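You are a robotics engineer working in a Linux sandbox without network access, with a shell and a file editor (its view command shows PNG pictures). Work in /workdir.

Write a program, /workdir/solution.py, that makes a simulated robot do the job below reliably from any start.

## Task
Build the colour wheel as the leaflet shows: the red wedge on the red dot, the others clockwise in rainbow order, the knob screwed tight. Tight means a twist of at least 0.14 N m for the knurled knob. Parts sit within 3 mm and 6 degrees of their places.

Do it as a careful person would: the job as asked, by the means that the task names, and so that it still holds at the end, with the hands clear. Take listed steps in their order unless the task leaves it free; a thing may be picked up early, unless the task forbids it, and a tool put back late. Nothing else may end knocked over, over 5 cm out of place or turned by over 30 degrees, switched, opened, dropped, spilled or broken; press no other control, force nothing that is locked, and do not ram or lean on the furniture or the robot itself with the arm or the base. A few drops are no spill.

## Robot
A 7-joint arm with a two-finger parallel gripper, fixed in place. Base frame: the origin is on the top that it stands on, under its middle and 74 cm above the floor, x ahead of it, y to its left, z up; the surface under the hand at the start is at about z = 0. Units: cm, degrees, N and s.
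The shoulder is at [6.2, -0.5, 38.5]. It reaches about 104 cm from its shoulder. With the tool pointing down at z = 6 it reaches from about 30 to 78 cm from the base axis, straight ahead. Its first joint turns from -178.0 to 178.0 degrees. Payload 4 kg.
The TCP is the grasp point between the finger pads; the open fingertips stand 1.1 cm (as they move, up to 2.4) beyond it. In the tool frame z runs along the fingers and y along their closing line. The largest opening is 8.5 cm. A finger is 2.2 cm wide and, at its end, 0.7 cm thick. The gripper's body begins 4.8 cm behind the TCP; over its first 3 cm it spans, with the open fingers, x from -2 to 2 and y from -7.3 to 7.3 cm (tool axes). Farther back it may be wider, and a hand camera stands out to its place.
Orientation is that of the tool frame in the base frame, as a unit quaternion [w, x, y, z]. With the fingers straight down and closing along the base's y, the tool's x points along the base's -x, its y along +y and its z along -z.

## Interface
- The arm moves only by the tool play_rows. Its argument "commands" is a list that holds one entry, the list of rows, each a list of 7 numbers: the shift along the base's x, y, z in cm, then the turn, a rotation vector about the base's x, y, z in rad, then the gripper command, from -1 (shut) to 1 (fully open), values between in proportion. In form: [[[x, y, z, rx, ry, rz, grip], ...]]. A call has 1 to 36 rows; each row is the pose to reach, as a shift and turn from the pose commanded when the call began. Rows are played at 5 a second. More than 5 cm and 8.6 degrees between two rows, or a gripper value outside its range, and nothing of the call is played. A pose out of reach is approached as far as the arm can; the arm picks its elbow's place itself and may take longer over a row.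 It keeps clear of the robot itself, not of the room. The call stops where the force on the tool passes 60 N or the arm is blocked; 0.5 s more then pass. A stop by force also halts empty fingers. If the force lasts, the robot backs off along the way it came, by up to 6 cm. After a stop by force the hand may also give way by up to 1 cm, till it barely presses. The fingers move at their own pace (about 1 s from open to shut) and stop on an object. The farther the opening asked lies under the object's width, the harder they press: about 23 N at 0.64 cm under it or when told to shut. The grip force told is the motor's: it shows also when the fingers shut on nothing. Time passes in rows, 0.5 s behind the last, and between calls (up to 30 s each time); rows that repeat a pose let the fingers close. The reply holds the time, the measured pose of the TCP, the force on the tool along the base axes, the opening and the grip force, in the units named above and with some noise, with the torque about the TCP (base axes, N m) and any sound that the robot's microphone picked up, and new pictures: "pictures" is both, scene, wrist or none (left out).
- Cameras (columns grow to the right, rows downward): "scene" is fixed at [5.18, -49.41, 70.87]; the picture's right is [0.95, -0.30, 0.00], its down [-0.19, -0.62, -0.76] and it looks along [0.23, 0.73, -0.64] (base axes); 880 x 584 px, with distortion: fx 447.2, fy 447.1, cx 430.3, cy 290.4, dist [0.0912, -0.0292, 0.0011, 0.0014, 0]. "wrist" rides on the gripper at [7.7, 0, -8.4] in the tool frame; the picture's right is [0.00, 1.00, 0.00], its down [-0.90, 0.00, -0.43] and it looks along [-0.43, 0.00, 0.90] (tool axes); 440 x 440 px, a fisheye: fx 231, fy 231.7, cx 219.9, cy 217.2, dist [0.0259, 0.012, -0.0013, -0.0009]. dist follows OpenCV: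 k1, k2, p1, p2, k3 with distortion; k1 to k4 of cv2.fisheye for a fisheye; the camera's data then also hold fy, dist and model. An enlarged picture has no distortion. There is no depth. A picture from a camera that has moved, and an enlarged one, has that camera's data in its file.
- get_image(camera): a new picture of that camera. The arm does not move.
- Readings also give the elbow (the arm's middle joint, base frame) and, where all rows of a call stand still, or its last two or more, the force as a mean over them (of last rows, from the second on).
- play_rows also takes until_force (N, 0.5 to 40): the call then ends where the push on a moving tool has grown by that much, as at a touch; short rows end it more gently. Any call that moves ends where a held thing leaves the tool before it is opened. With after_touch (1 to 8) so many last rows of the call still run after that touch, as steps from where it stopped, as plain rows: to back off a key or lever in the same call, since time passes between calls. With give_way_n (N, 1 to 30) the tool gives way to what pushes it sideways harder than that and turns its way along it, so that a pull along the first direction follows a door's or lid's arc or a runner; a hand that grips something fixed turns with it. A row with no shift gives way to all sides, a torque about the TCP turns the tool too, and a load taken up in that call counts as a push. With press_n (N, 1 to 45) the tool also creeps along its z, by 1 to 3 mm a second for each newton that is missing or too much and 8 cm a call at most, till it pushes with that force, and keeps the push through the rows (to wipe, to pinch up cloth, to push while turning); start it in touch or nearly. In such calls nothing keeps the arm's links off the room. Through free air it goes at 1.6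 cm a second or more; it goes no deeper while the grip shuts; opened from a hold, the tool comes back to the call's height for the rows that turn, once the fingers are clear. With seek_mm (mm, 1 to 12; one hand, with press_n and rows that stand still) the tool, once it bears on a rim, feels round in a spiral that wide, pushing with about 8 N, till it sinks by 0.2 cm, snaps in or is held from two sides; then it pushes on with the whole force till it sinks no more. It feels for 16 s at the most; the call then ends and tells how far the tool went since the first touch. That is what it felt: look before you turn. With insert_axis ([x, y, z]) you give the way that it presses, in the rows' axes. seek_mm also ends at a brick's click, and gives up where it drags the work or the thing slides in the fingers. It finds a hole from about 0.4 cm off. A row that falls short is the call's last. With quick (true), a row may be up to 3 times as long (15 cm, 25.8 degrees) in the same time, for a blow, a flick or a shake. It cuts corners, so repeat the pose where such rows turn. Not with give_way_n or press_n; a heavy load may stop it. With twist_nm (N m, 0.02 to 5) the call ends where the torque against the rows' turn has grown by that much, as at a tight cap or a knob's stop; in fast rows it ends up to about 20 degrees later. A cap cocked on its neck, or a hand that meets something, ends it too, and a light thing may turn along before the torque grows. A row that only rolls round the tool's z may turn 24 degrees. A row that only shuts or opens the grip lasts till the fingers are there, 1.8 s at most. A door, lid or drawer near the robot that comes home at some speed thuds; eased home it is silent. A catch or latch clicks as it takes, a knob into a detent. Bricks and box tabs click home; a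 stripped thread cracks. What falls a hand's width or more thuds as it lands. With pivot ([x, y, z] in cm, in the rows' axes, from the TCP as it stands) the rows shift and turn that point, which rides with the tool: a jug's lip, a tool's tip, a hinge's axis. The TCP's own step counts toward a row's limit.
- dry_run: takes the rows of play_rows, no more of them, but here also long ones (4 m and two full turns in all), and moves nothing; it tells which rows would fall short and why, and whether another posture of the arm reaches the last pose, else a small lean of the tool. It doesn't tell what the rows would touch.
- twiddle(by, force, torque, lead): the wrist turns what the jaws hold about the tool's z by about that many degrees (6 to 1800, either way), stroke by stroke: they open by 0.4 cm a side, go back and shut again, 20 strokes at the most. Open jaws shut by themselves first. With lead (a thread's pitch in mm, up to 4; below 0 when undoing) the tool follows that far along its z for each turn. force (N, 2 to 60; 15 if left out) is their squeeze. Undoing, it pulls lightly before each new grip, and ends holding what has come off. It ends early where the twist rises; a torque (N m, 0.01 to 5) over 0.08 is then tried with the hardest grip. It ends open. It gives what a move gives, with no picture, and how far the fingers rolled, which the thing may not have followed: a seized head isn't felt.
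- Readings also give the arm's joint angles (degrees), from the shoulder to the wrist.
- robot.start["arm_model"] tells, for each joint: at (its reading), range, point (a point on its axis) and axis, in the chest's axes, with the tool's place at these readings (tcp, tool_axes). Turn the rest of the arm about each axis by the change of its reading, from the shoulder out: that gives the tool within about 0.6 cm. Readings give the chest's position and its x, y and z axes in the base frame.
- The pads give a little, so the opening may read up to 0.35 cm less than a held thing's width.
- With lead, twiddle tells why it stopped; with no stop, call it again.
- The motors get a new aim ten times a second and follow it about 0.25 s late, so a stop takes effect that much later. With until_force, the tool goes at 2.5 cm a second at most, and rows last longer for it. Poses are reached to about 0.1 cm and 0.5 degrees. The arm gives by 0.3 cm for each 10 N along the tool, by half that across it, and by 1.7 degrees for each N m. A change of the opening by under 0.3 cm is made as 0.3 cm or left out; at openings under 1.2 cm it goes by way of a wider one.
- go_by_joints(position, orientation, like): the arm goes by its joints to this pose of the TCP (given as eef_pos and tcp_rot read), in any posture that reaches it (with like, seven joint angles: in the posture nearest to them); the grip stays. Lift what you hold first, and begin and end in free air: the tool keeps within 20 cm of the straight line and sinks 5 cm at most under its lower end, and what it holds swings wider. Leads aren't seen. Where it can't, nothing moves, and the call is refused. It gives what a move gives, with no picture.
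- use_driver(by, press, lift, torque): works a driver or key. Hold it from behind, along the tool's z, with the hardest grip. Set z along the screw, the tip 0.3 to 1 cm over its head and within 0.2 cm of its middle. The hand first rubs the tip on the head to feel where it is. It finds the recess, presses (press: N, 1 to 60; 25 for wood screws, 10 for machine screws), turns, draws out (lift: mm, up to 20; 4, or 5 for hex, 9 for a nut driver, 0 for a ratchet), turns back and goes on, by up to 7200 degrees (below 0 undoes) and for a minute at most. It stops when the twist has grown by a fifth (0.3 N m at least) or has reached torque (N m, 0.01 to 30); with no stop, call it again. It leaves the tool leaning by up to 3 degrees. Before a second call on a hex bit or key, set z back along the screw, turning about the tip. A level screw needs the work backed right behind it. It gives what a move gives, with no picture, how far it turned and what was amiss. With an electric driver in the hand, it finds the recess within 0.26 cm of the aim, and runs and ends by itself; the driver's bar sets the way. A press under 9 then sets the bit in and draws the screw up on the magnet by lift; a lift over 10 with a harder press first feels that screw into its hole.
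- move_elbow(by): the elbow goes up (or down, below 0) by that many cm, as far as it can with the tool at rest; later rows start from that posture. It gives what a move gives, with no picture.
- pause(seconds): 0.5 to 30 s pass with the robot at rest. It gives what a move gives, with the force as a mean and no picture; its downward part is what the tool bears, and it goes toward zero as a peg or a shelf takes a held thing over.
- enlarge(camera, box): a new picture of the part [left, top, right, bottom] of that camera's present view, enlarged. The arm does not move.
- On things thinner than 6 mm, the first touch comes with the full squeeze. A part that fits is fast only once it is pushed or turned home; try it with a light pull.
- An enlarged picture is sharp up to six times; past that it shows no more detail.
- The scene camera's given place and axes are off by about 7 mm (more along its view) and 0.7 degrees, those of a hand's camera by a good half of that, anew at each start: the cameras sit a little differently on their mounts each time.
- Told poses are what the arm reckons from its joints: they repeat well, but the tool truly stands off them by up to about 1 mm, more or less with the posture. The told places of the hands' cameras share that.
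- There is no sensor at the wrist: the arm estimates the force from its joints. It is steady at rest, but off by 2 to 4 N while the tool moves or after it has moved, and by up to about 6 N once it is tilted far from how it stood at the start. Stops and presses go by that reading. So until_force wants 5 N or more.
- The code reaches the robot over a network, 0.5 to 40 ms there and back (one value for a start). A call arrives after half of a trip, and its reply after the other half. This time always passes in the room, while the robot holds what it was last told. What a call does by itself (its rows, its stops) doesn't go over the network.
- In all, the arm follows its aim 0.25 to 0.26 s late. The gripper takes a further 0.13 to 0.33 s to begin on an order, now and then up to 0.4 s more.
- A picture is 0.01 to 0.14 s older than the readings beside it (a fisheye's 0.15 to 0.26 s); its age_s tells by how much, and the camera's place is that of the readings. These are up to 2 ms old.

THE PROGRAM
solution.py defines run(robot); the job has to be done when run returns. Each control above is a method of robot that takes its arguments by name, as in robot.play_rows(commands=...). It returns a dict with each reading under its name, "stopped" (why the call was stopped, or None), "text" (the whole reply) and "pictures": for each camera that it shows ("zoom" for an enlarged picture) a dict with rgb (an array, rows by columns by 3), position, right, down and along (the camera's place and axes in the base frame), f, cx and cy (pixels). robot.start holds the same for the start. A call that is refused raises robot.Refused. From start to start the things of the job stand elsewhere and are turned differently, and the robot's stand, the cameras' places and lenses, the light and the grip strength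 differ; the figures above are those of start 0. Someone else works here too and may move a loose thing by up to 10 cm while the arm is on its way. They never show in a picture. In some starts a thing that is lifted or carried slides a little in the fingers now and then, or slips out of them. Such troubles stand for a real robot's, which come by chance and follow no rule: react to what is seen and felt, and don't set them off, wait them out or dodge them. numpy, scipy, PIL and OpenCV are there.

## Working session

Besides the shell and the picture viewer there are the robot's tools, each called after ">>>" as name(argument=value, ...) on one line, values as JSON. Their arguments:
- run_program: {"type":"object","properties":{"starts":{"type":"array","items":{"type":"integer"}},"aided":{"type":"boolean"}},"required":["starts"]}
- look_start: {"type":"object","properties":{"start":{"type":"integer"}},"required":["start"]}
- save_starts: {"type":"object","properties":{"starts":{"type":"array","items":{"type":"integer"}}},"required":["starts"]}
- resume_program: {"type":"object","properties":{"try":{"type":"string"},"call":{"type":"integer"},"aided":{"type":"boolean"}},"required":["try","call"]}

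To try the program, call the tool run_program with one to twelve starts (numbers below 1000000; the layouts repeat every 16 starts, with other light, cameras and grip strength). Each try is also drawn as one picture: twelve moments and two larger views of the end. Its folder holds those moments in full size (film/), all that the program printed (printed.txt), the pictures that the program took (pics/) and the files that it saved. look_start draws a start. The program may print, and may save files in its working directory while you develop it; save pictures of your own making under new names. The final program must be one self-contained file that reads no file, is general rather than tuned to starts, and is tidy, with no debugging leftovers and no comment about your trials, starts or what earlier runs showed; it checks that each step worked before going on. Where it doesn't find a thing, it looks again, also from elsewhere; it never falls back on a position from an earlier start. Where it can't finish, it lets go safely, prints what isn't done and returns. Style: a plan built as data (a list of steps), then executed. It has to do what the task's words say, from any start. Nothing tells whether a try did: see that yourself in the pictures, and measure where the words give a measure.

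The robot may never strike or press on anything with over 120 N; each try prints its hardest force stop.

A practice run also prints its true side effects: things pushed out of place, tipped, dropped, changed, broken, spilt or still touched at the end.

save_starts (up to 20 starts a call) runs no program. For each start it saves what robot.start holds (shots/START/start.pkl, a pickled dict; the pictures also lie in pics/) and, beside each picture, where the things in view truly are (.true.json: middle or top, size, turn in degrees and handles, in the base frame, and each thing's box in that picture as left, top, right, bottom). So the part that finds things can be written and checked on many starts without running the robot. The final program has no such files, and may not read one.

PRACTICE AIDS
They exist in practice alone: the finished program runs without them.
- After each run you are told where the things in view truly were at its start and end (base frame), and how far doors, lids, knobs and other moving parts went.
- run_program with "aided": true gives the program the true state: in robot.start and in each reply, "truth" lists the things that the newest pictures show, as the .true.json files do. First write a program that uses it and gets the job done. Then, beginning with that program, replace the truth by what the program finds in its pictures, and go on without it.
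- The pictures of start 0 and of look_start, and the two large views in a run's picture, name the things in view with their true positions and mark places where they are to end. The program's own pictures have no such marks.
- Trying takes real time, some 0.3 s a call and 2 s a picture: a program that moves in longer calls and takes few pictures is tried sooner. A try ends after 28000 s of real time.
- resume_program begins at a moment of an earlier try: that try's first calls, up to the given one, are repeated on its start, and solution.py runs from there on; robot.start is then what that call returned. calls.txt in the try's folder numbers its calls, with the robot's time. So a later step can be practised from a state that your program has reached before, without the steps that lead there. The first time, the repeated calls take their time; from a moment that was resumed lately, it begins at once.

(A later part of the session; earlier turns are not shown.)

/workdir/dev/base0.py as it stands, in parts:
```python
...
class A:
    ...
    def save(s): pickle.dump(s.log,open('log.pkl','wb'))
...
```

```bash
cd /workdir/dev; cat p7_hands.py
```

```text
# ---------------------------------------------------------------- choosing a grasp

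# A pinch closes about a frame on the part, at one of the yaws, with the fingertips one of the depths beyond it.
Pinch = namedtuple("Pinch", "frame width yaws rolls depths")
ALL_ROUND = range(0, 360, 15)
WEDGE_PINCHES = [Pinch(at(), 4.3, (90, -90), (0, 5, -5, 10, -10), (0, -0.25, -0.45)),
                 *[Pinch(at(0.37, -0.56 * side) @ about(Z, side * SECTOR / 2), 5.33, (0, 180), (0, 6, -6),
                         (0.3, 0, -0.3)) for side in (1, -1)],
                 Pinch(about(X, 90), 2.0, (0, 180), (0, 12, -12), (0, -0.6))]
PINCHES = {
    "bush": [Pinch(at(), 2.0, ALL_ROUND, (0,), (0.6, 0.2, -0.2)), Pinch(about(X, 90), 2.5, (0, 180), (0,), (0.5, 0))],
    "wheel": [Pinch(at(z=1.9), 2.1, ALL_ROUND, (0,), (0.45, 0.25, 0.05))],
    "knob": [Pinch(at(z=0.25), 3.2, ALL_ROUND, (0,), (0.7, 0.35, 0)),
             Pinch(at(z=-0.4) @ about(X, 180), 3.2, ALL_ROUND, (0,), (0.65, 0.35)),
             *[Pinch(about(X, turn), 2.0, (0, 180), (0,), (0.9, 0.4)) for turn in (90, -90)]],
    **{colour: WEDGE_PINCHES for colour in COLOURS},
}
PITCHES = (0, *[sign * pitch for pitch in (7, 14, 21, 28, 36, 45, 55, 70, 90) for sign in (1, -1)])
RELEASE = 0.8
SEAT_TOLERANCE = 0.34
REST_TILTS = 0, 40, 90, 180
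SHOVE = 4.0
STROKE = 90
STROKE_FALL = THREAD_PITCH_MM / 10 * STROKE / 360
# Twists (N m) at which the knob counts as seated, and as tight with some margin.
SNUG, TIGHT = 0.12, 0.22

# The tool's pose on the part as the fingers close, and once they have squared the part between them.
Grasp = namedtuple("Grasp", "cost part tool hold width opening")
# A straight way down to a tool pose, from a hover pose at cruising height.
Descent = namedtuple("Descent", "cost tool hover joints")


def load_balls(name, hold):
    """Balls in the tool frame that mark out the part in the hand."""
    points = placed(inverse(hold), np.vstack(SOLIDS[name])[::3])
    return np.c_[points, np.zeros(len(points))]


def descent(bench, obstacles, tool, hand, load, ways, near, least_gap=0.12):
    """The handiest descent along one of the ways, or None."""
    gap = obstacles.gap(hand, tool)
    if gap < least_gap:
        return None
    balls, best = np.vstack([hand, load]), None
    for way in ways:
        length = max(CRUISE - lowest(balls, tool), 2.5) / way[2]
        path = [shifted(tool, rise * way) for rise in np.linspace(length, 0, 9)]
        found = posture(path[::2], obstacles, near)
        if found and bench.airspace().gap(balls, path[0]) > 1:
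            least = min(obstacles.gap(hand, step) for step in path)
            cost = found[1] + 4 * max(0, 0.45 - least)
            if least >= least_gap and (best is None or cost < best.cost):
                best = Descent(cost, tool, path[0], found[0])
    return best


def from_aloft(goals, grasp):
    """The tool's poses with the held part at the goals, as far as the hand does not point upward there."""
    return [tool for tool in np.array(goals) @ grasp.hold if tool[2, 2] < 0.1]


def deliveries(bench, name, grasp, goals, near, least_gap=0.12):
    """The descents that bring the held part to one of the goals."""
    obstacles, hand, load = bench.obstacles([name]), hand_balls(grasp.width + RELEASE), load_balls(name, grasp.hold)
    for tool in from_aloft(goals, grasp):
        if way := descent(bench, obstacles, tool, hand, load, [Z], near, least_gap):
            yield way


def either_way_up(name, frame):
    """The frames that describe the part as it lies: the wedges and the bush are alike on both faces."""
    return [frame, frame @ about(X, 180)] if name in TINTS else [frame]


def grasps(name, frame):
    """All ways to take the part from above or aslant, with how awkward each is."""
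    for part, pinch in product(either_way_up(name, frame), PINCHES[name]):
        for yaw, pitch, roll in product(pinch.yaws, PITCHES, pinch.rolls):
            square = pinch.frame @ about(Z, yaw) @ DOWN @ about(Y, pitch)
            tilt = angle((part @ square)[:3, 2], -Z)
            if tilt < 60:
                for (shallow, depth), spare in product(enumerate(pinch.depths), (1.8, 1.1)):
                    back = at(z=depth - fingertip(pinch.width))
                    cost = abs(pitch) / 10 + abs(roll) / 3 + max(0, tilt - 25) / 10 + shallow + (spare < 1.5)
                    yield Grasp(cost, part, square @ about(X, roll) @ back, square @ back,
                                pinch.width, pinch.width + spare)


def choose_grasp(bench, name, goals, near, failed):
    """The best grasp that also lets the part be put at one of the goals, with its descent; or None.

    Grasps like those that have failed come last."""
    obstacles, best, count = bench.obstacles(), None, 0

    def awkward(grasp):
        tool = grasp.part @ grasp.tool
        return grasp.cost + 4 * sum(alike(tool, other @ turn, 1.5) for other in failed for turn in yaws(180))

    options = [(awkward(grasp), grasp) for grasp in grasps(name, bench.parts[name]) if from_aloft(goals, grasp)]
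    for cost, grasp in sorted(options, key=lambda option: option[0]):
        if best is not None and (cost > best[0] - 0.8 or count > 60):
            break
        tool = grasp.part @ grasp.tool
        hand = hand_balls(grasp.opening) + [0, 0, fingertip(grasp.width) - fingertip(grasp.opening), 0]
        ways = unit(Z - tool[2, 1] * tool[:3, 1]), -tool[:3, 2]
        way = descent(bench, obstacles, tool, hand, load_balls(name, grasp.hold), ways, near)
        count += way is not None and best is not None
        is_better = way and (best is None or cost + way.cost < best[0])
        if is_better and any(deliveries(bench, name, grasp, goals, way.joints)):
            best = cost + way.cost, grasp, way
    return best and best[1:]


def seats(bench, name):
    return [bench.seat(name) @ yaw for yaw in yaws(360 if name in COLOURS else 30)]


def rests(bench, name, tilt, drop=0.0):
    """Poses in which the part, righted to this tilt at least, is on a free spot or a little above it."""
    spot, poses = bench.free_spot(name, bench.parts[name][:3, 3]), []
    rolls = yaws(30 if name == "knob" and tilt else 360)
    for frame in either_way_up(name, bench.parts[name]):
        upright = with_axis(pose(frame[:3, :3]), Z)
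        attitude = about(unit(np.cross(Z, frame[:3, 2])), min(tilt, angle(frame[:3, 2], Z))) @ upright
        height = drop - placed(attitude, np.vstack(SOLIDS[name]))[:, 2].min()
        poses += [shifted(yaw @ attitude @ roll, spot + height * Z) for yaw, roll in product(yaws(30), rolls)]
    return poses


def shoves(bench, name):
    """All ways to push the part along with the shut fingers: how awkward each is, the tool's pose and its shift."""
    outline, others = placed(bench.parts[name], SOLIDS[name][0]), bench.obstacles([name])
    middle, floor = outline.mean(0), outline[:, 2].min()
    wanted = (bench.free_spot(name, middle) - middle) * [1, 1, 0]
    for way in ring(1, 0, 16):
        if min(others.distances(outline + 0.25 * Z + step * way).min() for step in np.linspace(1, SHOVE, 4)) > 0:
            behind = middle - way * (((middle - outline) @ way).max() + 1.6)
            for lean, yaw, height in product(leans((0, 20, 40, 55), 8), yaws(45), (0.7, 1.6)):
                tool = at(*behind[:2], floor + height) @ lean @ yaw @ DOWN @ at(z=-fingertip(0))
                yield angle(way, wanted) / 45 + angle(lean[:3, 2], Z) / 20 + height, tool, (SHOVE + 0.8) * way


def choose_shove(bench, name, near):
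    """The best push towards an open spot for a part that the fingers can't get round: its descent and shift."""
    obstacles, others, hand = bench.obstacles(), bench.obstacles([name]), hand_balls(0)
    for _, tool, shift in sorted(shoves(bench, name), key=lambda shove: shove[0]):
        path = [shifted(tool, share * shift) for share in np.linspace(0, 1, 5)]
        if all(others.gap(hand, step) > 0.2 for step in path):
            way = descent(bench, obstacles, tool, hand, hand[:0], [Z], near)
            if way and strain(way.joints, path, others) < np.inf:
                return way, shift
    raise Trouble(f"the fingers can't get at the {name}")


# ---------------------------------------------------------------- handling

class Hand:
    """Takes parts, carries them and puts them down."""

    def __init__(self, arm, scout):
        self.arm, self.scout = arm, scout
        self.name = self.grasp = None
        self.failed = []

    @property
    def bench(self):
        return self.scout.bench

    def balls(self):
        hand = hand_balls(self.grasp.width if self.name else self.arm.opening)
        return np.vstack([hand, load_balls(self.name, self.grasp.hold)]) if self.name else hand

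    def hover(self, way):
        self.arm.travel(way.hover, way.joints, self.bench.airspace(), self.balls())

    def handiest(self, ways):
        """The cheapest of the descents, or None. Those that the robot has refused before come last."""
        return min(ways, key=lambda way: (self.arm.is_barred(way.hover), way.cost), default=None)

    def rise(self):
        """Goes straight up to cruising height."""
        height = CRUISE - lowest(self.balls(), self.arm.aim)
        if height > 1:
            self.arm.move(shifted(self.arm.aim, height * Z), 0.7)

    def holds(self):
        """Whether a part still is between the fingers. Notes where it is by now, or where it fell."""
        if self.name and self.arm.width < 0.8:
            self.bench.parts[self.name], self.name = at(*self.arm.tool[:2, 3], 1.2), None
        if self.name:
            self.bench.parts[self.name] = self.arm.tool @ inverse(self.grasp.hold)
        return self.name is not None

    def check_hold(self):
        if not self.holds():
            raise Trouble("the part slipped from the fingers")

    def pick(self, name, grasp, way):
        arm, bench = self.arm, self.bench
        self.failed.append(way.tool)
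        self.hover(way)
        arm.grip(grasp.opening)
        bench.parts[name] = grasp.part
        self.scout.track(name, [self.scout.picture_of(name)])
        tool = bench.parts[name] @ grasp.tool
        back = way.hover[:3, 3] - way.tool[:3, 3]
        if not arm.can_slide(tool):
            raise Trouble(f"the {name} is out of reach this way")
        arm.settle(shifted(tool, back))
        touched = (arm.slide(shifted(arm.aim, 2 * unit(back) - back), 0.5, until_force=9)
                   or arm.slide(shifted(arm.aim, -2 * unit(back)), 0.2, until_force=7))
        if not touched or distance(arm.tool, tool) < 0.25:
            arm.grip(0)
        if arm.opening or abs(arm.width - grasp.width + 0.08) > 0.35:
            arm.grip(grasp.opening)
            arm.move(shifted(tool, back), 0.7)
            raise Trouble(f"the fingers {'met something' if touched else 'closed badly'} at the {name}")
        self.failed.pop()
        missed = inverse(tool) @ arm.tool
        self.name, self.grasp = name, grasp._replace(hold=grasp.hold @ at(missed[0, 3], 0, missed[2, 3]))
        arm.slide(shifted(tool, back), 0.7)
        self.check_hold()

    def shove(self, name, way, shift):
        """Pushes the part along, and goes back the way it came."""
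        arm = self.arm
        arm.grip(0)
        self.hover(way)
        if not arm.lower(way.hover[2, 3] - way.tool[2, 3], 0.4, force=8):
            arm.slide(shifted(way.tool, shift), 0.25, until_force=8)
            self.bench.parts[name] = shifted(self.bench.parts[name], 0.8 * (arm.tool - way.tool)[:3, 3])
            arm.move(way.tool, 0.5)
        arm.move(way.hover, 0.7)

    def regard_held(self):
        """Measures how the part sits in the fingers; it may have slid along them or turned between them."""
        self.check_hold()
        name, arm = self.name, self.arm
        frame, match, _ = between_fingers(name, self.scout.picture_of(name), self.bench.parts[name])
        if match < FAIR_MATCH:
            raise Trouble(f"the {name} can't be made out in the fingers")
        self.grasp = self.grasp._replace(hold=inverse(frame) @ arm.tool)
        self.check_hold()

    def regard_base(self):
        """Measures the part that is to carry the held one, stepping aside if that one hides it."""
        arm, bench, eyes, name = self.arm, self.bench, self.scout.eyes, self.name
        base, start, airspace = SEATS[name].base, arm.aim, bench.airspace()
        aside = unit(-start[:3, 0] * [1, 1, 0])

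        def merit(step):
            tool = shifted(start, step * aside)
            path = [shifted(start, share * step * aside) for share in (0.33, 0.67, 1)]
            if step and (strain(arm.joints, path, airspace) == np.inf or airspace.gap(self.balls(), tool) < 1):
                return -np.inf
            held = [(tool @ inverse(self.grasp.hold), points) for points in SOLIDS[name]]
            view = View(eyes.lens.picture, tool @ eyes.mounting)
            seen = SHAPES[base].visible(bench.parts[base], view, Obstacles(hand_solids(tool, arm.width) + held))[0]
            return len(seen) - 4 * step

        step = max((0, 6, 9, 12, 15, 18) if name == "wheel" else (0,), key=merit)
        if step:
            arm.slide(shifted(start, step * aside))
            self.check_hold()
        self.scout.track(base, [self.scout.picture_of(base)], CLEAR_MATCH)
        if step:
            arm.slide(start)
            self.regard_held()

    def squared(self, goal):
        """The tool's pose that puts the held part at the goal, at the yaw that it has now."""
        held = with_axis(self.arm.tool @ inverse(self.grasp.hold), goal[:3, 2])
        return pose(held[:3, :3], goal[:3, 3]) @ self.grasp.hold

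    def line_up(self):
        """Brings the held part over its seat and measures both. Gives the tool's pose at the seat."""
        name = self.name
        for _ in range(4):
            goals = seats(self.bench, name)
            way = self.handiest(deliveries(self.bench, name, self.grasp, goals, self.arm.joints, least_gap=-0.05))
            if way is None:
                break
            self.hover(way)
            self.regard_held()
            self.regard_base()
            seat = self.bench.seat(name)
            tool = seat @ self.grasp.hold if name in COLOURS else self.squared(seat)
            if distance(tool, way.tool) < 0.5 and np.linalg.norm(turn_between(tool, way.tool)) < 0.09:
                return tool
        raise Trouble(f"the {name} sits too badly in the fingers to be fitted")

    def sink(self, tool, entry, feel):
        """Lowers the held part from over its seat. Gives whether it came to rest in it."""
        arm = self.arm
        height = arm.tool[2, 3] - tool[2, 3]
        arm.settle(shifted(tool, height * Z))
        if arm.lower(height - entry - 0.5, 0.4, force=8):
            return False
        arm.settle(shifted(tool, (entry + 0.5) * Z))
        touched = arm.lower(1.0, 0.1) or arm.lower(entry + 0.1, 0.2)
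        if touched and feel and arm.tool[2, 3] - tool[2, 3] > SEAT_TOLERANCE:
            arm.call("play_rows", commands=arm.rows([np.zeros(6)] * 2), press_n=8, seek_mm=4, insert_axis=[0, 0, -1])
        return bool(touched) and arm.width > 0.8 and abs(arm.tool[2, 3] - tool[2, 3]) <= SEAT_TOLERANCE

    def release(self, back=0.0):
        """Opens the fingers, draws them back by that much along their length, and rises."""
        self.check_hold()
        self.name = None
        self.arm.grip(self.grasp.width + RELEASE)
        if back:
            self.arm.slide(self.arm.aim @ at(z=-back), 0.4)
        self.rise()

    def insert(self):
        name = self.name
        for feel in (False, False, True, True):
            if self.sink(self.line_up(), SEATS[name].entry, feel):
                self.release()
                return
            self.check_hold()
            self.rise()
        raise Trouble(f"the {name} did not go into its seat")

    def set_down(self):
        """Puts the held part on a free spot: upright if the grasp allows, else as near to that as it can."""
        name, arm, bench = self.name, self.arm, self.bench
        self.check_hold()
        for tilt, drop in product(REST_TILTS, (0, 0.5, 1.2)):
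            if way := self.handiest(deliveries(bench, name, self.grasp, rests(bench, name, tilt, drop), arm.joints)):
                break
        else:
            raise Trouble(f"the {name} can't be set down")
        self.hover(way)
        self.check_hold()
        if not arm.lower(way.hover[2, 3] - way.tool[2, 3] - 1.5, 0.5, force=8):
            arm.lower(2.2, 0.15)
        self.release(back=2.5)

    def set_down_below(self):
        """Lowers the held part onto whatever is under it."""
        self.arm.lower(lowest(self.balls(), self.arm.tool) + 1, 0.25)
        self.release(back=2.5)

    def clear(self):
        """Gets empty and up to cruising height."""
        for put in (self.set_down, self.set_down, self.set_down_below):
            try:
                self.holds()
                self.rise()
                if self.holds():
                    put()
                return
            except Trouble as trouble:
                print(f"While clearing the hand: {trouble}")
        self.name = None
        with suppress(Trouble):
            self.arm.grip(WIDEST)

    def reach_for_knob(self):
        """Sets the open fingers round the knob on the spindle.

        The elbow creeps on from stroke to stroke, so the posture leaves room for twice a stroke's swing."""
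        arm, bench, pinch = self.arm, self.bench, PINCHES["knob"][0]
        hold = pinch.frame @ DOWN @ at(z=0.55 - fingertip(pinch.width))
        obstacles, hand = bench.obstacles(["knob"]), hand_balls(pinch.width + 1.8)
        options = []
        for yaw in yaws(30):
            tool = bench.parts["knob"] @ yaw @ hold
            hover = shifted(tool, (CRUISE + 0.5 - lowest(hand, tool)) * Z)
            path = [hover] + [tool @ about(Z, STROKE * share) for share in np.linspace(0, 2, 7)]
            found = posture(path, obstacles, arm.joints)
            if found and min(obstacles.gap(hand, step) for step in path) > 0.2:
                options.append(Descent(found[1], tool, hover, found[0]))
        if (way := self.handiest(options)) is None:
            raise Trouble("there is no room to turn the knob")
        self.hover(way)
        arm.grip(pinch.width + 1.2)
        self.scout.track("wheel", [self.scout.picture_of("wheel")])
        tool = pose(way.tool[:3, :3], (bench.parts["knob"] @ hold)[:3, 3])
        arm.settle(shifted(tool, way.hover[:3, 3] - way.tool[:3, 3]))
        if arm.lower(arm.tool[2, 3] - tool[2, 3], 0.2):
            raise Trouble("the fingers met something at the knob")
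        arm.settle(tool)

    def stroke(self, hold, **limits):
        """Turns the knob by one stroke and follows it down its thread. Gives whether the twist rose to the torque."""
        arm, bench = self.arm, self.bench
        arm.move(bench.parts["knob"] @ hold, 2.8)
        stopped = arm.call("twiddle", by=STROKE, lead=THREAD_PITCH_MM, **limits)
        arm.opening = arm.width
        if stopped and "twist" not in stopped:
            raise Trouble(f"turning the knob was stopped: {stopped}")
        bench.parts["knob"] = shifted(bench.parts["knob"], -np.clip(bench.travel_left("knob"), 0, STROKE_FALL) * Z)
        return bool(stopped)

    def screw_knob(self):
        """Runs the knob down with a light grip until it seats, then tightens it."""
        self.reach_for_knob()
        hold = inverse(self.bench.parts["knob"]) @ self.arm.aim
        try:
            if not any(self.stroke(hold, force=15, torque=SNUG) for _ in range(int(1.6 * SCREW_TRAVEL / STROKE_FALL))):
                raise Trouble("the knob does not come home")
            if not any(self.stroke(hold, force=40, torque=TIGHT) for _ in range(2)):
                raise Trouble("the knob does not take the twist")
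        finally:
            self.arm.grip(PINCHES["knob"][0].width + 2)
        self.rise()
```

```bash
cd /workdir/dev; cat p8_plan.py
```

```text
# ---------------------------------------------------------------- the job

class Job:
    """The steps of the job. Each raises Trouble unless it has checked that it worked."""

    def __init__(self, robot):
        self.arm = Arm(robot)
        self.scout = Scout(self.arm)
        self.hand = Hand(self.arm, self.scout)
        self.disturbed = False

    @property
    def bench(self):
        return self.scout.bench

    def map_bench(self):
        self.scout.map_bench()

    def calibrate(self):
        self.scout.calibrate()

    def survey(self, area, names):
        self.scout.survey(area, names)

    def confirm(self, name, views):
        """Whether the part is in its seat; keeps the list of fitted parts in step with that."""
        if name in self.bench.fitted:
            self.bench.fitted.remove(name)
        if self.scout.seen_in_seat(name, views):
            self.bench.fitted.append(name)
        return name in self.bench.fitted

    def take(self, name):
        """Picks the part up so that it can go into its seat. If need be, it is first set down for a better
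        grasp, or pushed out of a tight spot."""
        bench, hand = self.bench, self.hand
        for _ in range(4):
            self.scout.find(name)
            near = self.arm.joints
            if plan := choose_grasp(bench, name, seats(bench, name), near, hand.failed):
                hand.pick(name, *plan)
                return
            plans = (choose_grasp(bench, name, rests(bench, name, tilt), near, hand.failed) for tilt in REST_TILTS)
            if plan := next(filter(None, plans), None):
                hand.pick(name, *plan)
                hand.set_down()
            else:
                hand.shove(name, *choose_shove(bench, name, near))
        raise Trouble(f"no grasp was found for the {name}")

    def fit(self, name):
        scout = self.scout
        if self.disturbed:
            if self.confirm(name, scout.find(SEATS[name].base)):
                return
            scout.survey_around(name)
        self.take(name)
        self.hand.insert()
        self.arm.grip(WIDEST)
        if name in COLOURS:
            self.bench.fitted.append(name)
            views = [scout.picture_of("wheel")]
            scout.track("wheel", views)
        else:
            views = [scout.picture_of(name)]
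        if not self.confirm(name, views):
            raise Trouble(f"the {name} is not seen in its seat")

    def inspect(self):
        """Looks at the wedges from two sides, and fits again any that is not in its pocket."""
        views = self.scout.find("wheel")
        if amiss := [colour for colour in COLOURS if not self.confirm(colour, views)]:
            self.disturbed = True
            for colour in amiss:
                self.fit(colour)
            raise Trouble(f"not in its pocket at first: {', '.join(amiss)}")

    def screw(self):
        if self.disturbed:
            self.fit("knob")
        self.hand.screw_knob()
        if not self.confirm("knob", self.scout.find("wheel")) or self.bench.travel_left("knob") > 0.3:
            raise Trouble("the knob is not down on the hub")

    def recover(self):
        self.disturbed = True
        if self.bench is not None:
            self.hand.clear()


Step = namedtuple("Step", "goal action arguments", defaults=[()])
PLAN = [
    Step("find the boards", Job.map_bench),
    Step("find the stand", Job.calibrate),
    Step("find the wedges", Job.survey, (WEDGE_AREA, ("wedge board", "tub", *COLOURS))),
    Step("find the wheel, bush and knob", Job.survey, (WHEEL_AREA, ("wheel board", "wheel", "bush", "knob"))),
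    Step("put the bush on the spindle", Job.fit, ("bush",)),
    Step("put the wheel on the spindle", Job.fit, ("wheel",)),
    *[Step(f"put the {colour} wedge in its pocket", Job.fit, (colour,)) for colour in COLOURS],
    Step("check the wedges", Job.inspect),
    Step("put the knob on the spindle", Job.fit, ("knob",)),
    Step("screw the knob tight", Job.screw),
    Step("check the wedges again", Job.inspect),
]
ATTEMPTS = 12


def run(robot):
    job = Job(robot)
    for number, step in enumerate(PLAN):
        for _ in range(ATTEMPTS):
            try:
                step.action(job, *step.arguments)
                job.disturbed = False
                break
            except (Trouble, robot.Refused) as trouble:
                print(f"Could not {step.goal} yet: {trouble}")
                job.recover()
        else:
            print("Not done:", "; ".join(step.goal for step in PLAN[number:]))
            return
    print("The colour wheel is built and its knob is tight.")
```

```bash
cd /workdir/dev; cat p1_core.py
```

```text
"""Builds the colour wheel: bush, wheel, seven wedges and the knob go onto the spindle stand.

Lengths are in cm. A pose is a 4 x 4 matrix. A part's own frame has z along its axis and the origin
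at its middle; a wedge's x points to its arc and the wheel's x to its red dots.
"""
from collections import namedtuple
from contextlib import suppress
from copy import copy
from functools import lru_cache
from itertools import product

import cv2
import numpy as np
from numpy.linalg import inv as inverse
from scipy.spatial.transform import Rotation

X, Y, Z = np.eye(3)


class Trouble(Exception):
    """A step did not work out; the text says why."""


class Refusal(Trouble):
    """The robot refused a call and did not move."""


# ---------------------------------------------------------------- poses

def pose(rotation=None, position=(0, 0, 0)):
    result = np.eye(4)
    if rotation is not None:
        result[:3, :3] = rotation
    result[:3, 3] = position
    return result


def at(x=0.0, y=0.0, z=0.0):
    return pose(None, (x, y, z))


def about(axis, degrees):
    return pose(Rotation.from_rotvec(np.radians(degrees) * np.asarray(axis, float)).as_matrix())


def shifted(frame, shift):
    return pose(frame[:3, :3], frame[:3, 3] + shift)


def nudged(frame, step):
    """The frame shifted by step[:3] and turned by step[3:] (rad), both in its own axes."""
    return frame @ pose(cv2.Rodrigues(np.array(step[3:6], float))[0], step[:3])


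def placed(frame, points):
    return np.asarray(points) @ frame[:3, :3].T + frame[:3, 3]


def unit(vectors):
    return vectors / (np.linalg.norm(vectors, axis=-1, keepdims=True) + 1e-12)


def angle(a, b):
    return float(np.degrees(np.arccos(np.clip(unit(a) @ unit(b), -1, 1))))


def bearing(vector):
    return float(np.degrees(np.arctan2(vector[1], vector[0])))


def distance(a, b):
    return float(np.linalg.norm(a[:3, 3] - b[:3, 3]))


def turn_between(a, b):
    """The rotation vector, in base axes, that takes frame a's axes to frame b's."""
    return Rotation.from_matrix(b[:3, :3] @ a[:3, :3].T).as_rotvec()


def alike(a, b, span):
    """Whether two poses lie within the span and point much the same way."""
    return distance(a, b) < span and np.linalg.norm(turn_between(a, b)) < 0.3


def with_axis(frame, axis):
    """The frame turned the short way until its z lies along the axis."""
    swing = about(unit(np.cross(frame[:3, 2], axis) + 1e-7 * frame[:3, 0]), angle(frame[:3, 2], axis))
    return pose(swing[:3, :3] @ frame[:3, :3], frame[:3, 3])


def ring(radius, z, count=48, x=0.0):
    turn = np.arange(count) * 2 * np.pi / count
    return np.c_[x + radius * np.cos(turn), radius * np.sin(turn), np.full(count, z)]


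def drum(radius, low, high, count=48):
    return np.vstack([ring(radius, low, count), ring(radius, high, count)])


def block(xs, ys, zs):
    return np.array(list(product(xs, ys, zs)), float)


def rectangle(width, length, z, rounding=0.0):
    half = width / 2 - rounding, length / 2 - rounding, 0
    corners = np.array([(1, 1, 0), (-1, 1, 0), (-1, -1, 0), (1, -1, 0)]) * half
    arc = np.arange(5 if rounding else 1)
    return np.vstack([corner + ring(rounding, z, 16)[(arc + 4 * number) % 16] for number, corner in enumerate(corners)])


def yaws(step):
    return [about(Z, yaw) for yaw in np.arange(0, 360, step)]


def lowest(balls, frame):
    """The height of the lowest point of balls (x, y, z, radius) that ride with the frame."""
    return float((placed(frame, balls[:, :3])[:, 2] - balls[:, 3]).min())


# ---------------------------------------------------------------- the robot's build

SHOULDER = np.array([6.0, 0.0, 38.5])
UPPER_ARM, FOREARM, WRIST_TO_TCP = 42.08, 31.43, 30.96
JOINT_LOW = np.array([-168, -115, -165, 12, -160, -111, -160])
JOINT_HIGH = np.array([168, 115, 165, 142, 160, 111, 160])
SWIVELS = (0, 15, -15, 30, -30, 45, -45, 60, -60)
DRAWN_IN = np.array([np.nan, 8, 0, 122, 0, 50, np.nan])
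CLEARANCE = 1.5
WIDEST = 8.5
DOWN = pose(np.diag([-1.0, 1.0, -1.0]))


def fingertip(width):
    """How far the fingertips stand beyond the TCP at this opening."""
    return float(np.sqrt(5.715 ** 2 - (width / 2 - 0.47) ** 2) - 3.25)


def hand_balls(width):
    """Balls (x, y, z, radius in the tool frame) that cover the hand at this opening."""
    half, tip = width / 2, fingertip(width)
    knuckle, crank = np.array([half + 2.2, tip - 5.0]), np.array([6.2, -6.4 - 0.3 * width])
    side = [(x, half + 0.36, tip - 0.36, 0.36) for x in (-0.76, 0, 0.76)]
    side += [(x, half + 0.63, tip - back, 0.63) for x in (-0.5, 0.5) for back in (1.3, 2.2, 3.1)]
    side += [(x, half + 0.8, tip - 4.6, 0.95) for x in (-1.0, 1.0)]
    side += [(x, *spot, 0.95) for x in (-0.6, 0.6) for spot in np.linspace(knuckle, crank, 4)]
    side += [(0, 1.3, -6.8, 2.0), (0, 2.5, -9.0, 2.2), (6.0, 3.0, -15.3, 2.3)]
    middle = [(0, 0, z, 4.0) for z in (-12.5, -16, -20, -24)]
    middle += [(-4, 0, -9.8, 2.1), (-4, 0, -11.3, 2.1), (5.3, 0, -11.5, 1.2), (8.3, 0, -10, 2.2),
               (6, 0, -15.3, 2.3)]
    return np.vstack([side, np.array(side) * [1, -1, 1, 1], middle])


def spin(degrees, first, second):
    result = np.eye(3)
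    cos, sin = np.cos(np.radians(degrees)), np.sin(np.radians(degrees))
    result[[first, second, first, second], [first, second, second, first]] = cos, cos, -sin, sin
    return result


def forward(joints):
    """The tool's pose at these joint angles, and balls that cover the arm."""
    upper = spin(joints[0], 0, 1) @ spin(joints[1], 2, 0)
    fore = upper @ spin(-joints[2], 0, 1) @ spin(joints[3], 2, 0)
    tool = fore @ spin(-joints[4], 0, 1) @ spin(joints[5], 2, 0) @ spin(180 - joints[6], 0, 1)
    elbow = SHOULDER + UPPER_ARM * upper[:, 2]
    wrist = elbow + FOREARM * fore[:, 2]
    spots = np.vstack([np.linspace(SHOULDER, elbow, 9)[5:], np.linspace(elbow, wrist, 9)[1:]])
    radii = [5, 5, 5.5, 6.5, 5.5, 5, 5, 5, 5, 5, 5, 5.5]
    return pose(tool, wrist + WRIST_TO_TCP * tool[:, 2]), np.c_[spots, radii]


def backward(tool, swivel, flipped=False):
    """Joint angles that reach the pose with the third joint at swivel, or None."""
    wrist = tool[:3, 3] - WRIST_TO_TCP * tool[:3, 2] - SHOULDER
    cos = (wrist @ wrist - UPPER_ARM ** 2 - FOREARM ** 2) / (2 * UPPER_ARM * FOREARM)
    if abs(cos) > 1:
        return None
    bend = np.degrees(np.arccos(cos))
    fore = spin(-swivel, 0, 1) @ spin(bend, 2, 0)
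    reach = UPPER_ARM * Z + FOREARM * fore[:, 2]
    if np.hypot(*wrist[:2]) <= abs(reach[1]):
        return None
    out = np.sqrt(wrist[:2] @ wrist[:2] - reach[1] ** 2)
    heading = bearing(wrist) - bearing((out, reach[1]))
    lean = bearing((wrist[2], out)) - bearing((reach[2], reach[0]))
    rest = (spin(heading, 0, 1) @ spin(lean, 2, 0) @ fore).T @ tool[:3, :3] @ spin(180, 0, 1)
    roll, pitch, twist = -bearing(rest[:, 2]), angle(rest[:, 2], Z), -bearing(rest[2] * [-1, 1, 0])
    if flipped:
        roll, pitch, twist = roll + 180, -pitch, twist + 180
    joints = (np.array([heading, lean, swivel, bend, roll, pitch, twist]) + 180) % 360 - 180
    return joints if np.all((joints >= JOINT_LOW) & (joints <= JOINT_HIGH)) else None


# ---------------------------------------------------------------- what is in the way

FACETS = unit(np.vstack([ring(1, -1, 28), ring(1, 0, 28), ring(1, 1, 28), Z, -Z]))
BOARD_TOP = 1.2
MOUNT = [block((-9, 12.6), (-14, 22.8), (7.0, 10.3)), drum(11.8, 0, 8), drum(5.5, 8, 40) + [6, 0, 0],
         drum(5.5, 8, 12) + [-6, 18.5, 0], drum(4, 8, 120) + [-6, 18.5, 0]]
# The bench frame has its origin under the middle of the wedge board and y towards the wall.
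FURNITURE = {
    "cabinet": block((-90, 36), (7, 40), (56.5, 130)),
    "back wall": block((-90, 90), (35, 60), (0, 130)),
    "side wall": block((-110, -82), (-90, 40), (0, 130)),
    "cloth": block((-85, -67), (1, 28), (0, 7.5)),
    "leaflet": np.vstack([block((-51, -2), (14.5, 38), (0, 1)), block((-51, -2), (33, 38), (28,))]),
}


class Obstacles:
    """Convex solids, each kept as the planes that enclose it."""

    def __init__(self, solids):
        normals = [FACETS @ frame[:3, :3].T for frame, _ in solids]
        self.limits = np.array([(placed(frame, points) @ facets.T).max(0)
                                for (frame, points), facets in zip(solids, normals)])
        self.normals = np.vstack(normals)

    def distances(self, points):
        """For each point, how far it lies outside the nearest solid."""
        return ((points @ self.normals.T).reshape(len(points), *self.limits.shape) - self.limits).max(2).min(1)

    def gap(self, balls, frame=None):
        """The least distance from the balls to a solid or to the bench top."""
        middles = balls[:, :3] if frame is None else placed(frame, balls[:, :3])
        return float((np.minimum(self.distances(middles), middles[:, 2]) - balls[:, 3]).min())

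    def hide(self, points, eye, margin=0.0):
        """For each point, whether a solid grown by the margin lies between it and the eye."""
        start = (points @ self.normals.T).reshape(len(points), *self.limits.shape) - self.limits - margin
        end = (self.normals @ eye).reshape(self.limits.shape) - self.limits - margin
        share = start / np.where(start == end, 1e-9, start - end)
        enter = np.where(start > 0, np.where(end > 0, np.inf, share), 0).max(2)
        leave = np.where((start <= 0) & (end > 0), share, 1).min(2)
        return (enter < leave).any(1)


def course(joints, path):
    """The postures in which the arm passes the poses, or None. Its elbow swings so that its joints move least."""
    chain, flipped = [joints], joints[5] < 0
    for tool in path:
        same, beside = (backward(tool, chain[-1][2] + more, flipped) for more in (0, 1))
        if same is None or beside is None:
            return None
        swing = beside - same
        chain.append(backward(tool, same[2] + (chain[-1] - same) @ swing / (swing @ swing), flipped))
        if chain[-1] is None or np.abs(chain[-1] - chain[-2]).max() > 40:
            return None
    return np.array(chain)


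def strain(joints, path, obstacles):
    """How awkward it is to go on along the path from this posture; infinite if the arm can't.

    Where the wrist has to spin while it is nearly straight, the elbow may swing either way and needs more room."""
    if (chain := course(joints, path)) is None:
        return np.inf
    bend, wrist_spin = np.abs(chain[:, 5]).min(), np.ptp(chain[:, 4])
    gap = min(obstacles.gap(forward(angles)[1]) for angles in chain) - max(0, wrist_spin - 20) * (bend < 20)
    margin = np.minimum(chain - JOINT_LOW, JOINT_HIGH - chain).min()
    return max(0, 3 - gap) + max(0, 10 - margin) / 5 + max(0, 15 - bend) / 5 if gap > 0.3 else np.inf


def posture(path, obstacles, near):
    """The handiest joint angles from which the arm can follow the path, and their cost; or None."""
    best = None, np.inf
    for swivel, flipped in product(SWIVELS, (False, True)):
        if abs(swivel) / 10 < best[1] and (joints := backward(path[0], swivel, flipped)) is not None:
            cost = (abs(swivel) / 10 + max(0, abs(joints[4]) - 70) / 20 + np.abs(joints - near).max() / 90
                    + strain(joints, path[1:], obstacles))
            best = (joints, cost) if cost < best[1] else best
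    return best if best[1] < np.inf else None


def find_route(start, end, gap, random):
    """Postures from start to end with free air between them; gap tells a posture's distance from obstacles.

    A tree of free moves grows from either end, towards a drawn-in posture, until the two meet."""

    def is_free(a, b):
        least = min(CLEARANCE, gap(a) - 0.1, gap(b) - 0.1)
        way = np.linspace(a, b, int(np.abs(b - a).max() / 2) + 3)
        return all(gap(angles) >= least for angles in random.permutation(way))

    def shortened(route):
        if len(route) < 2:
            return route
        reach = next((count for count in range(len(route) - 1, 1, -1) if is_free(route[0], route[count])), 1)
        return route[:1] + shortened(route[reach:])

    def taut(route):
        for _, stop in product(range(40), range(1, len(route) - 1)):
            before, via, after = route[stop - 1:stop + 2]
            closer = via + random.random() * random.random(7) * ((before + after) / 2 - via)
            if gap(closer) >= min(CLEARANCE + 0.3, gap(via)) and is_free(before, closer) and is_free(closer, after):
                route[stop] = closer
        return shortened(route)

    if is_free(start, end):
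        return [start, end]
    trees = [[start]], [[end]]
    for number in range(6000):
        tree, other = trees[number % 2], trees[1 - number % 2]
        stem = tree[random.integers(len(tree))]
        aim = np.where(np.isnan(DRAWN_IN), start + random.random() * (end - start), DRAWN_IN)
        aim += random.normal(size=7) * min(10 + number / 5, 60)
        via = np.clip(stem[-1] + random.random() ** 2 * (aim - stem[-1]), JOINT_LOW, JOINT_HIGH)
        is_handy = forward(via)[0][2, 2] < -0.2 and abs(via[2]) < 75
        if is_handy and gap(via) >= min(CLEARANCE + 0.3, gap(stem[-1])) and is_free(stem[-1], via):
            tree.append(stem + [via])
            nearest = min(other, key=lambda branch: np.abs(branch[-1] - via)[:6].sum())
            if is_free(via, nearest[-1]):
                route = tree[-1] + nearest[::-1]
                return taut(shortened(route[::-1] if number % 2 else route))
    raise Trouble("no free way for the arm")


# ---------------------------------------------------------------- moving

class Arm:
    """The robot's controls in terms of poses: tool is the measured pose, aim the commanded one."""

    def __init__(self, robot):
        self.robot = robot
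        self.opening = WIDEST
        self.barred = []
        self.note(robot.start)

    def note(self, reply, aim=None):
        w, x, y, z = reply["tcp_rot"]
        self.tool = pose(Rotation.from_quat([x, y, z, w]).as_matrix(), reply["eef_pos"])
        self.joints = np.array(reply["joint angles"], float)
        self.width = reply["grip_width"]
        reached = aim is not None and not reply["stopped"] and distance(aim, self.tool) < 1
        self.aim = aim if reached else self.tool

    def call(self, control, aim=None, **arguments):
        """Uses a control that moves the arm. Gives the reason if it was stopped."""
        try:
            reply = getattr(self.robot, control)(**arguments)
        except self.robot.Refused as refusal:
            raise Refusal(f"{control} was refused: {refusal}") from refusal
        if "left the tool" in (reply["stopped"] or ""):
            self.note(self.robot.pause(seconds=1))
            raise Trouble("the part slipped from the fingers")
        self.note(reply, aim)
        return reply["stopped"]

    def rows(self, steps):
        grip = float(np.clip(2 * self.opening / WIDEST - 1, -1, 1))
        return [[[*map(float, step), grip] for step in steps]]

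    def way_to(self, target):
        return np.r_[target[:3, 3] - self.aim[:3, 3], turn_between(self.aim, target)]

    def slide(self, target, pace=1.5, **options):
        """Goes straight to the target at pace cm a row. Gives the reason if it was stopped."""
        way = self.way_to(target)
        count = max(np.linalg.norm(way[:3]), 20 * np.linalg.norm(way[3:])) / pace
        count = int(np.clip(np.ceil(count), 1, 35))
        steps = [way * share for share in (*np.arange(1, count + 1) / count, 1)]
        return self.call("play_rows", target, commands=self.rows(steps), **options)

    def move(self, target, pace=1.5):
        """Goes straight to the target through free air."""
        stopped = self.slide(target, pace)
        if stopped or distance(self.tool, target) > 0.8:
            raise Trouble(f"a move fell short: {stopped or 'out of reach'}")

    def settle(self, target):
        """Goes to a target close by and takes out what is left between it and the measured pose."""
        self.move(target, 0.8)
        for _ in range(2):
            if distance(self.tool, target) > 0.025 or np.linalg.norm(turn_between(self.tool, target)) > 0.004:
                self.move(target @ inverse(self.tool) @ self.aim)

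    def lower(self, depth, pace, force=6):
        """Goes down until it touches something, by depth at most. Gives the reason if it was stopped."""
        legs = int(depth / pace / 35) + 1
        for _ in range(legs):
            if stopped := self.slide(shifted(self.aim, -depth / legs * Z), pace, until_force=force):
                return stopped
        return None

    def can_slide(self, target):
        try:
            answer = self.robot.dry_run(commands=self.rows([self.way_to(target)]))
        except self.robot.Refused:
            return False
        return "every row is in reach" in answer["text"]

    def grip(self, opening):
        if opening != self.opening:
            self.opening = opening
            self.call("play_rows", self.aim, commands=self.rows([np.zeros(6)] * 3))

    def jump(self, target, joints):
        x, y, z, w = Rotation.from_matrix(target[:3, :3]).as_quat()
        if stopped := self.call("go_by_joints", target, position=target[:3, 3].tolist(),
                                orientation=[float(w), float(x), float(y), float(z)], like=joints.tolist()):
            raise Trouble(f"a move fell short: {stopped}")

    def is_barred(self, target):
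        """Whether the robot has refused to go to a pose like this one."""
        return any(alike(target, other, 8) for other in self.barred)

    def travel(self, target, joints, obstacles, balls):
        """Goes by its joints to the target, keeping itself and the balls at the tool clear of the obstacles."""

        def gap(angles):
            tool, arm = forward(angles)
            return min(obstacles.gap(balls, tool), obstacles.gap(arm) + 1)

        route = find_route(self.joints, joints, gap, np.random.default_rng(len(self.barred)))
        legs = [angles for a, b in zip(route, route[1:])
                for angles in np.linspace(a, b, int(abs(b[0] - a[0]) / 60) + 2)[1:]]
        while legs:
            try:
                self.jump(forward(legs[0])[0] if legs[1:] else target, legs[0])
                legs.pop(0)
            except Refusal:
                if np.abs(legs[0] - self.joints).max() < 20:
                    self.barred.append(target)
                    raise
                legs.insert(0, (self.joints + legs[0]) / 2)
```

```bash
cd /workdir; python - <<'E'
from PIL import Image, ImageDraw
names="039 045 065 068 071 074 077 081 096 098 101 103 106 108 112 126 128 131 133 136 139 151 153 156".split()
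W=320
im=Image.new("RGB",(W*6,W*4))
for i,n in enumerate(names):
    p=Image.open(f"runs/029_start2001/pics/{n}_zoom.png").convert("RGB").resize((W,W))
    ImageDraw.Draw(p).text((4,4),n,fill=(255,255,0))
    im.paste(p,(W*(i%6),W*(i//6)))
im.save("/tmp/m.png")
E
cat runs/029_start2001/pics/045_zoom.json
```

```text
{"position": [3.25, 35.24, 25.78], "right": [-0.8923, 0.4515, -0.0033], "down": [0.4264, 0.8401, -0.3354], "along": [-0.1487, -0.3007, -0.9421], "f": 1327.2, "cx": 229.2, "cy": 468.1, "age_s": 0.226}
```

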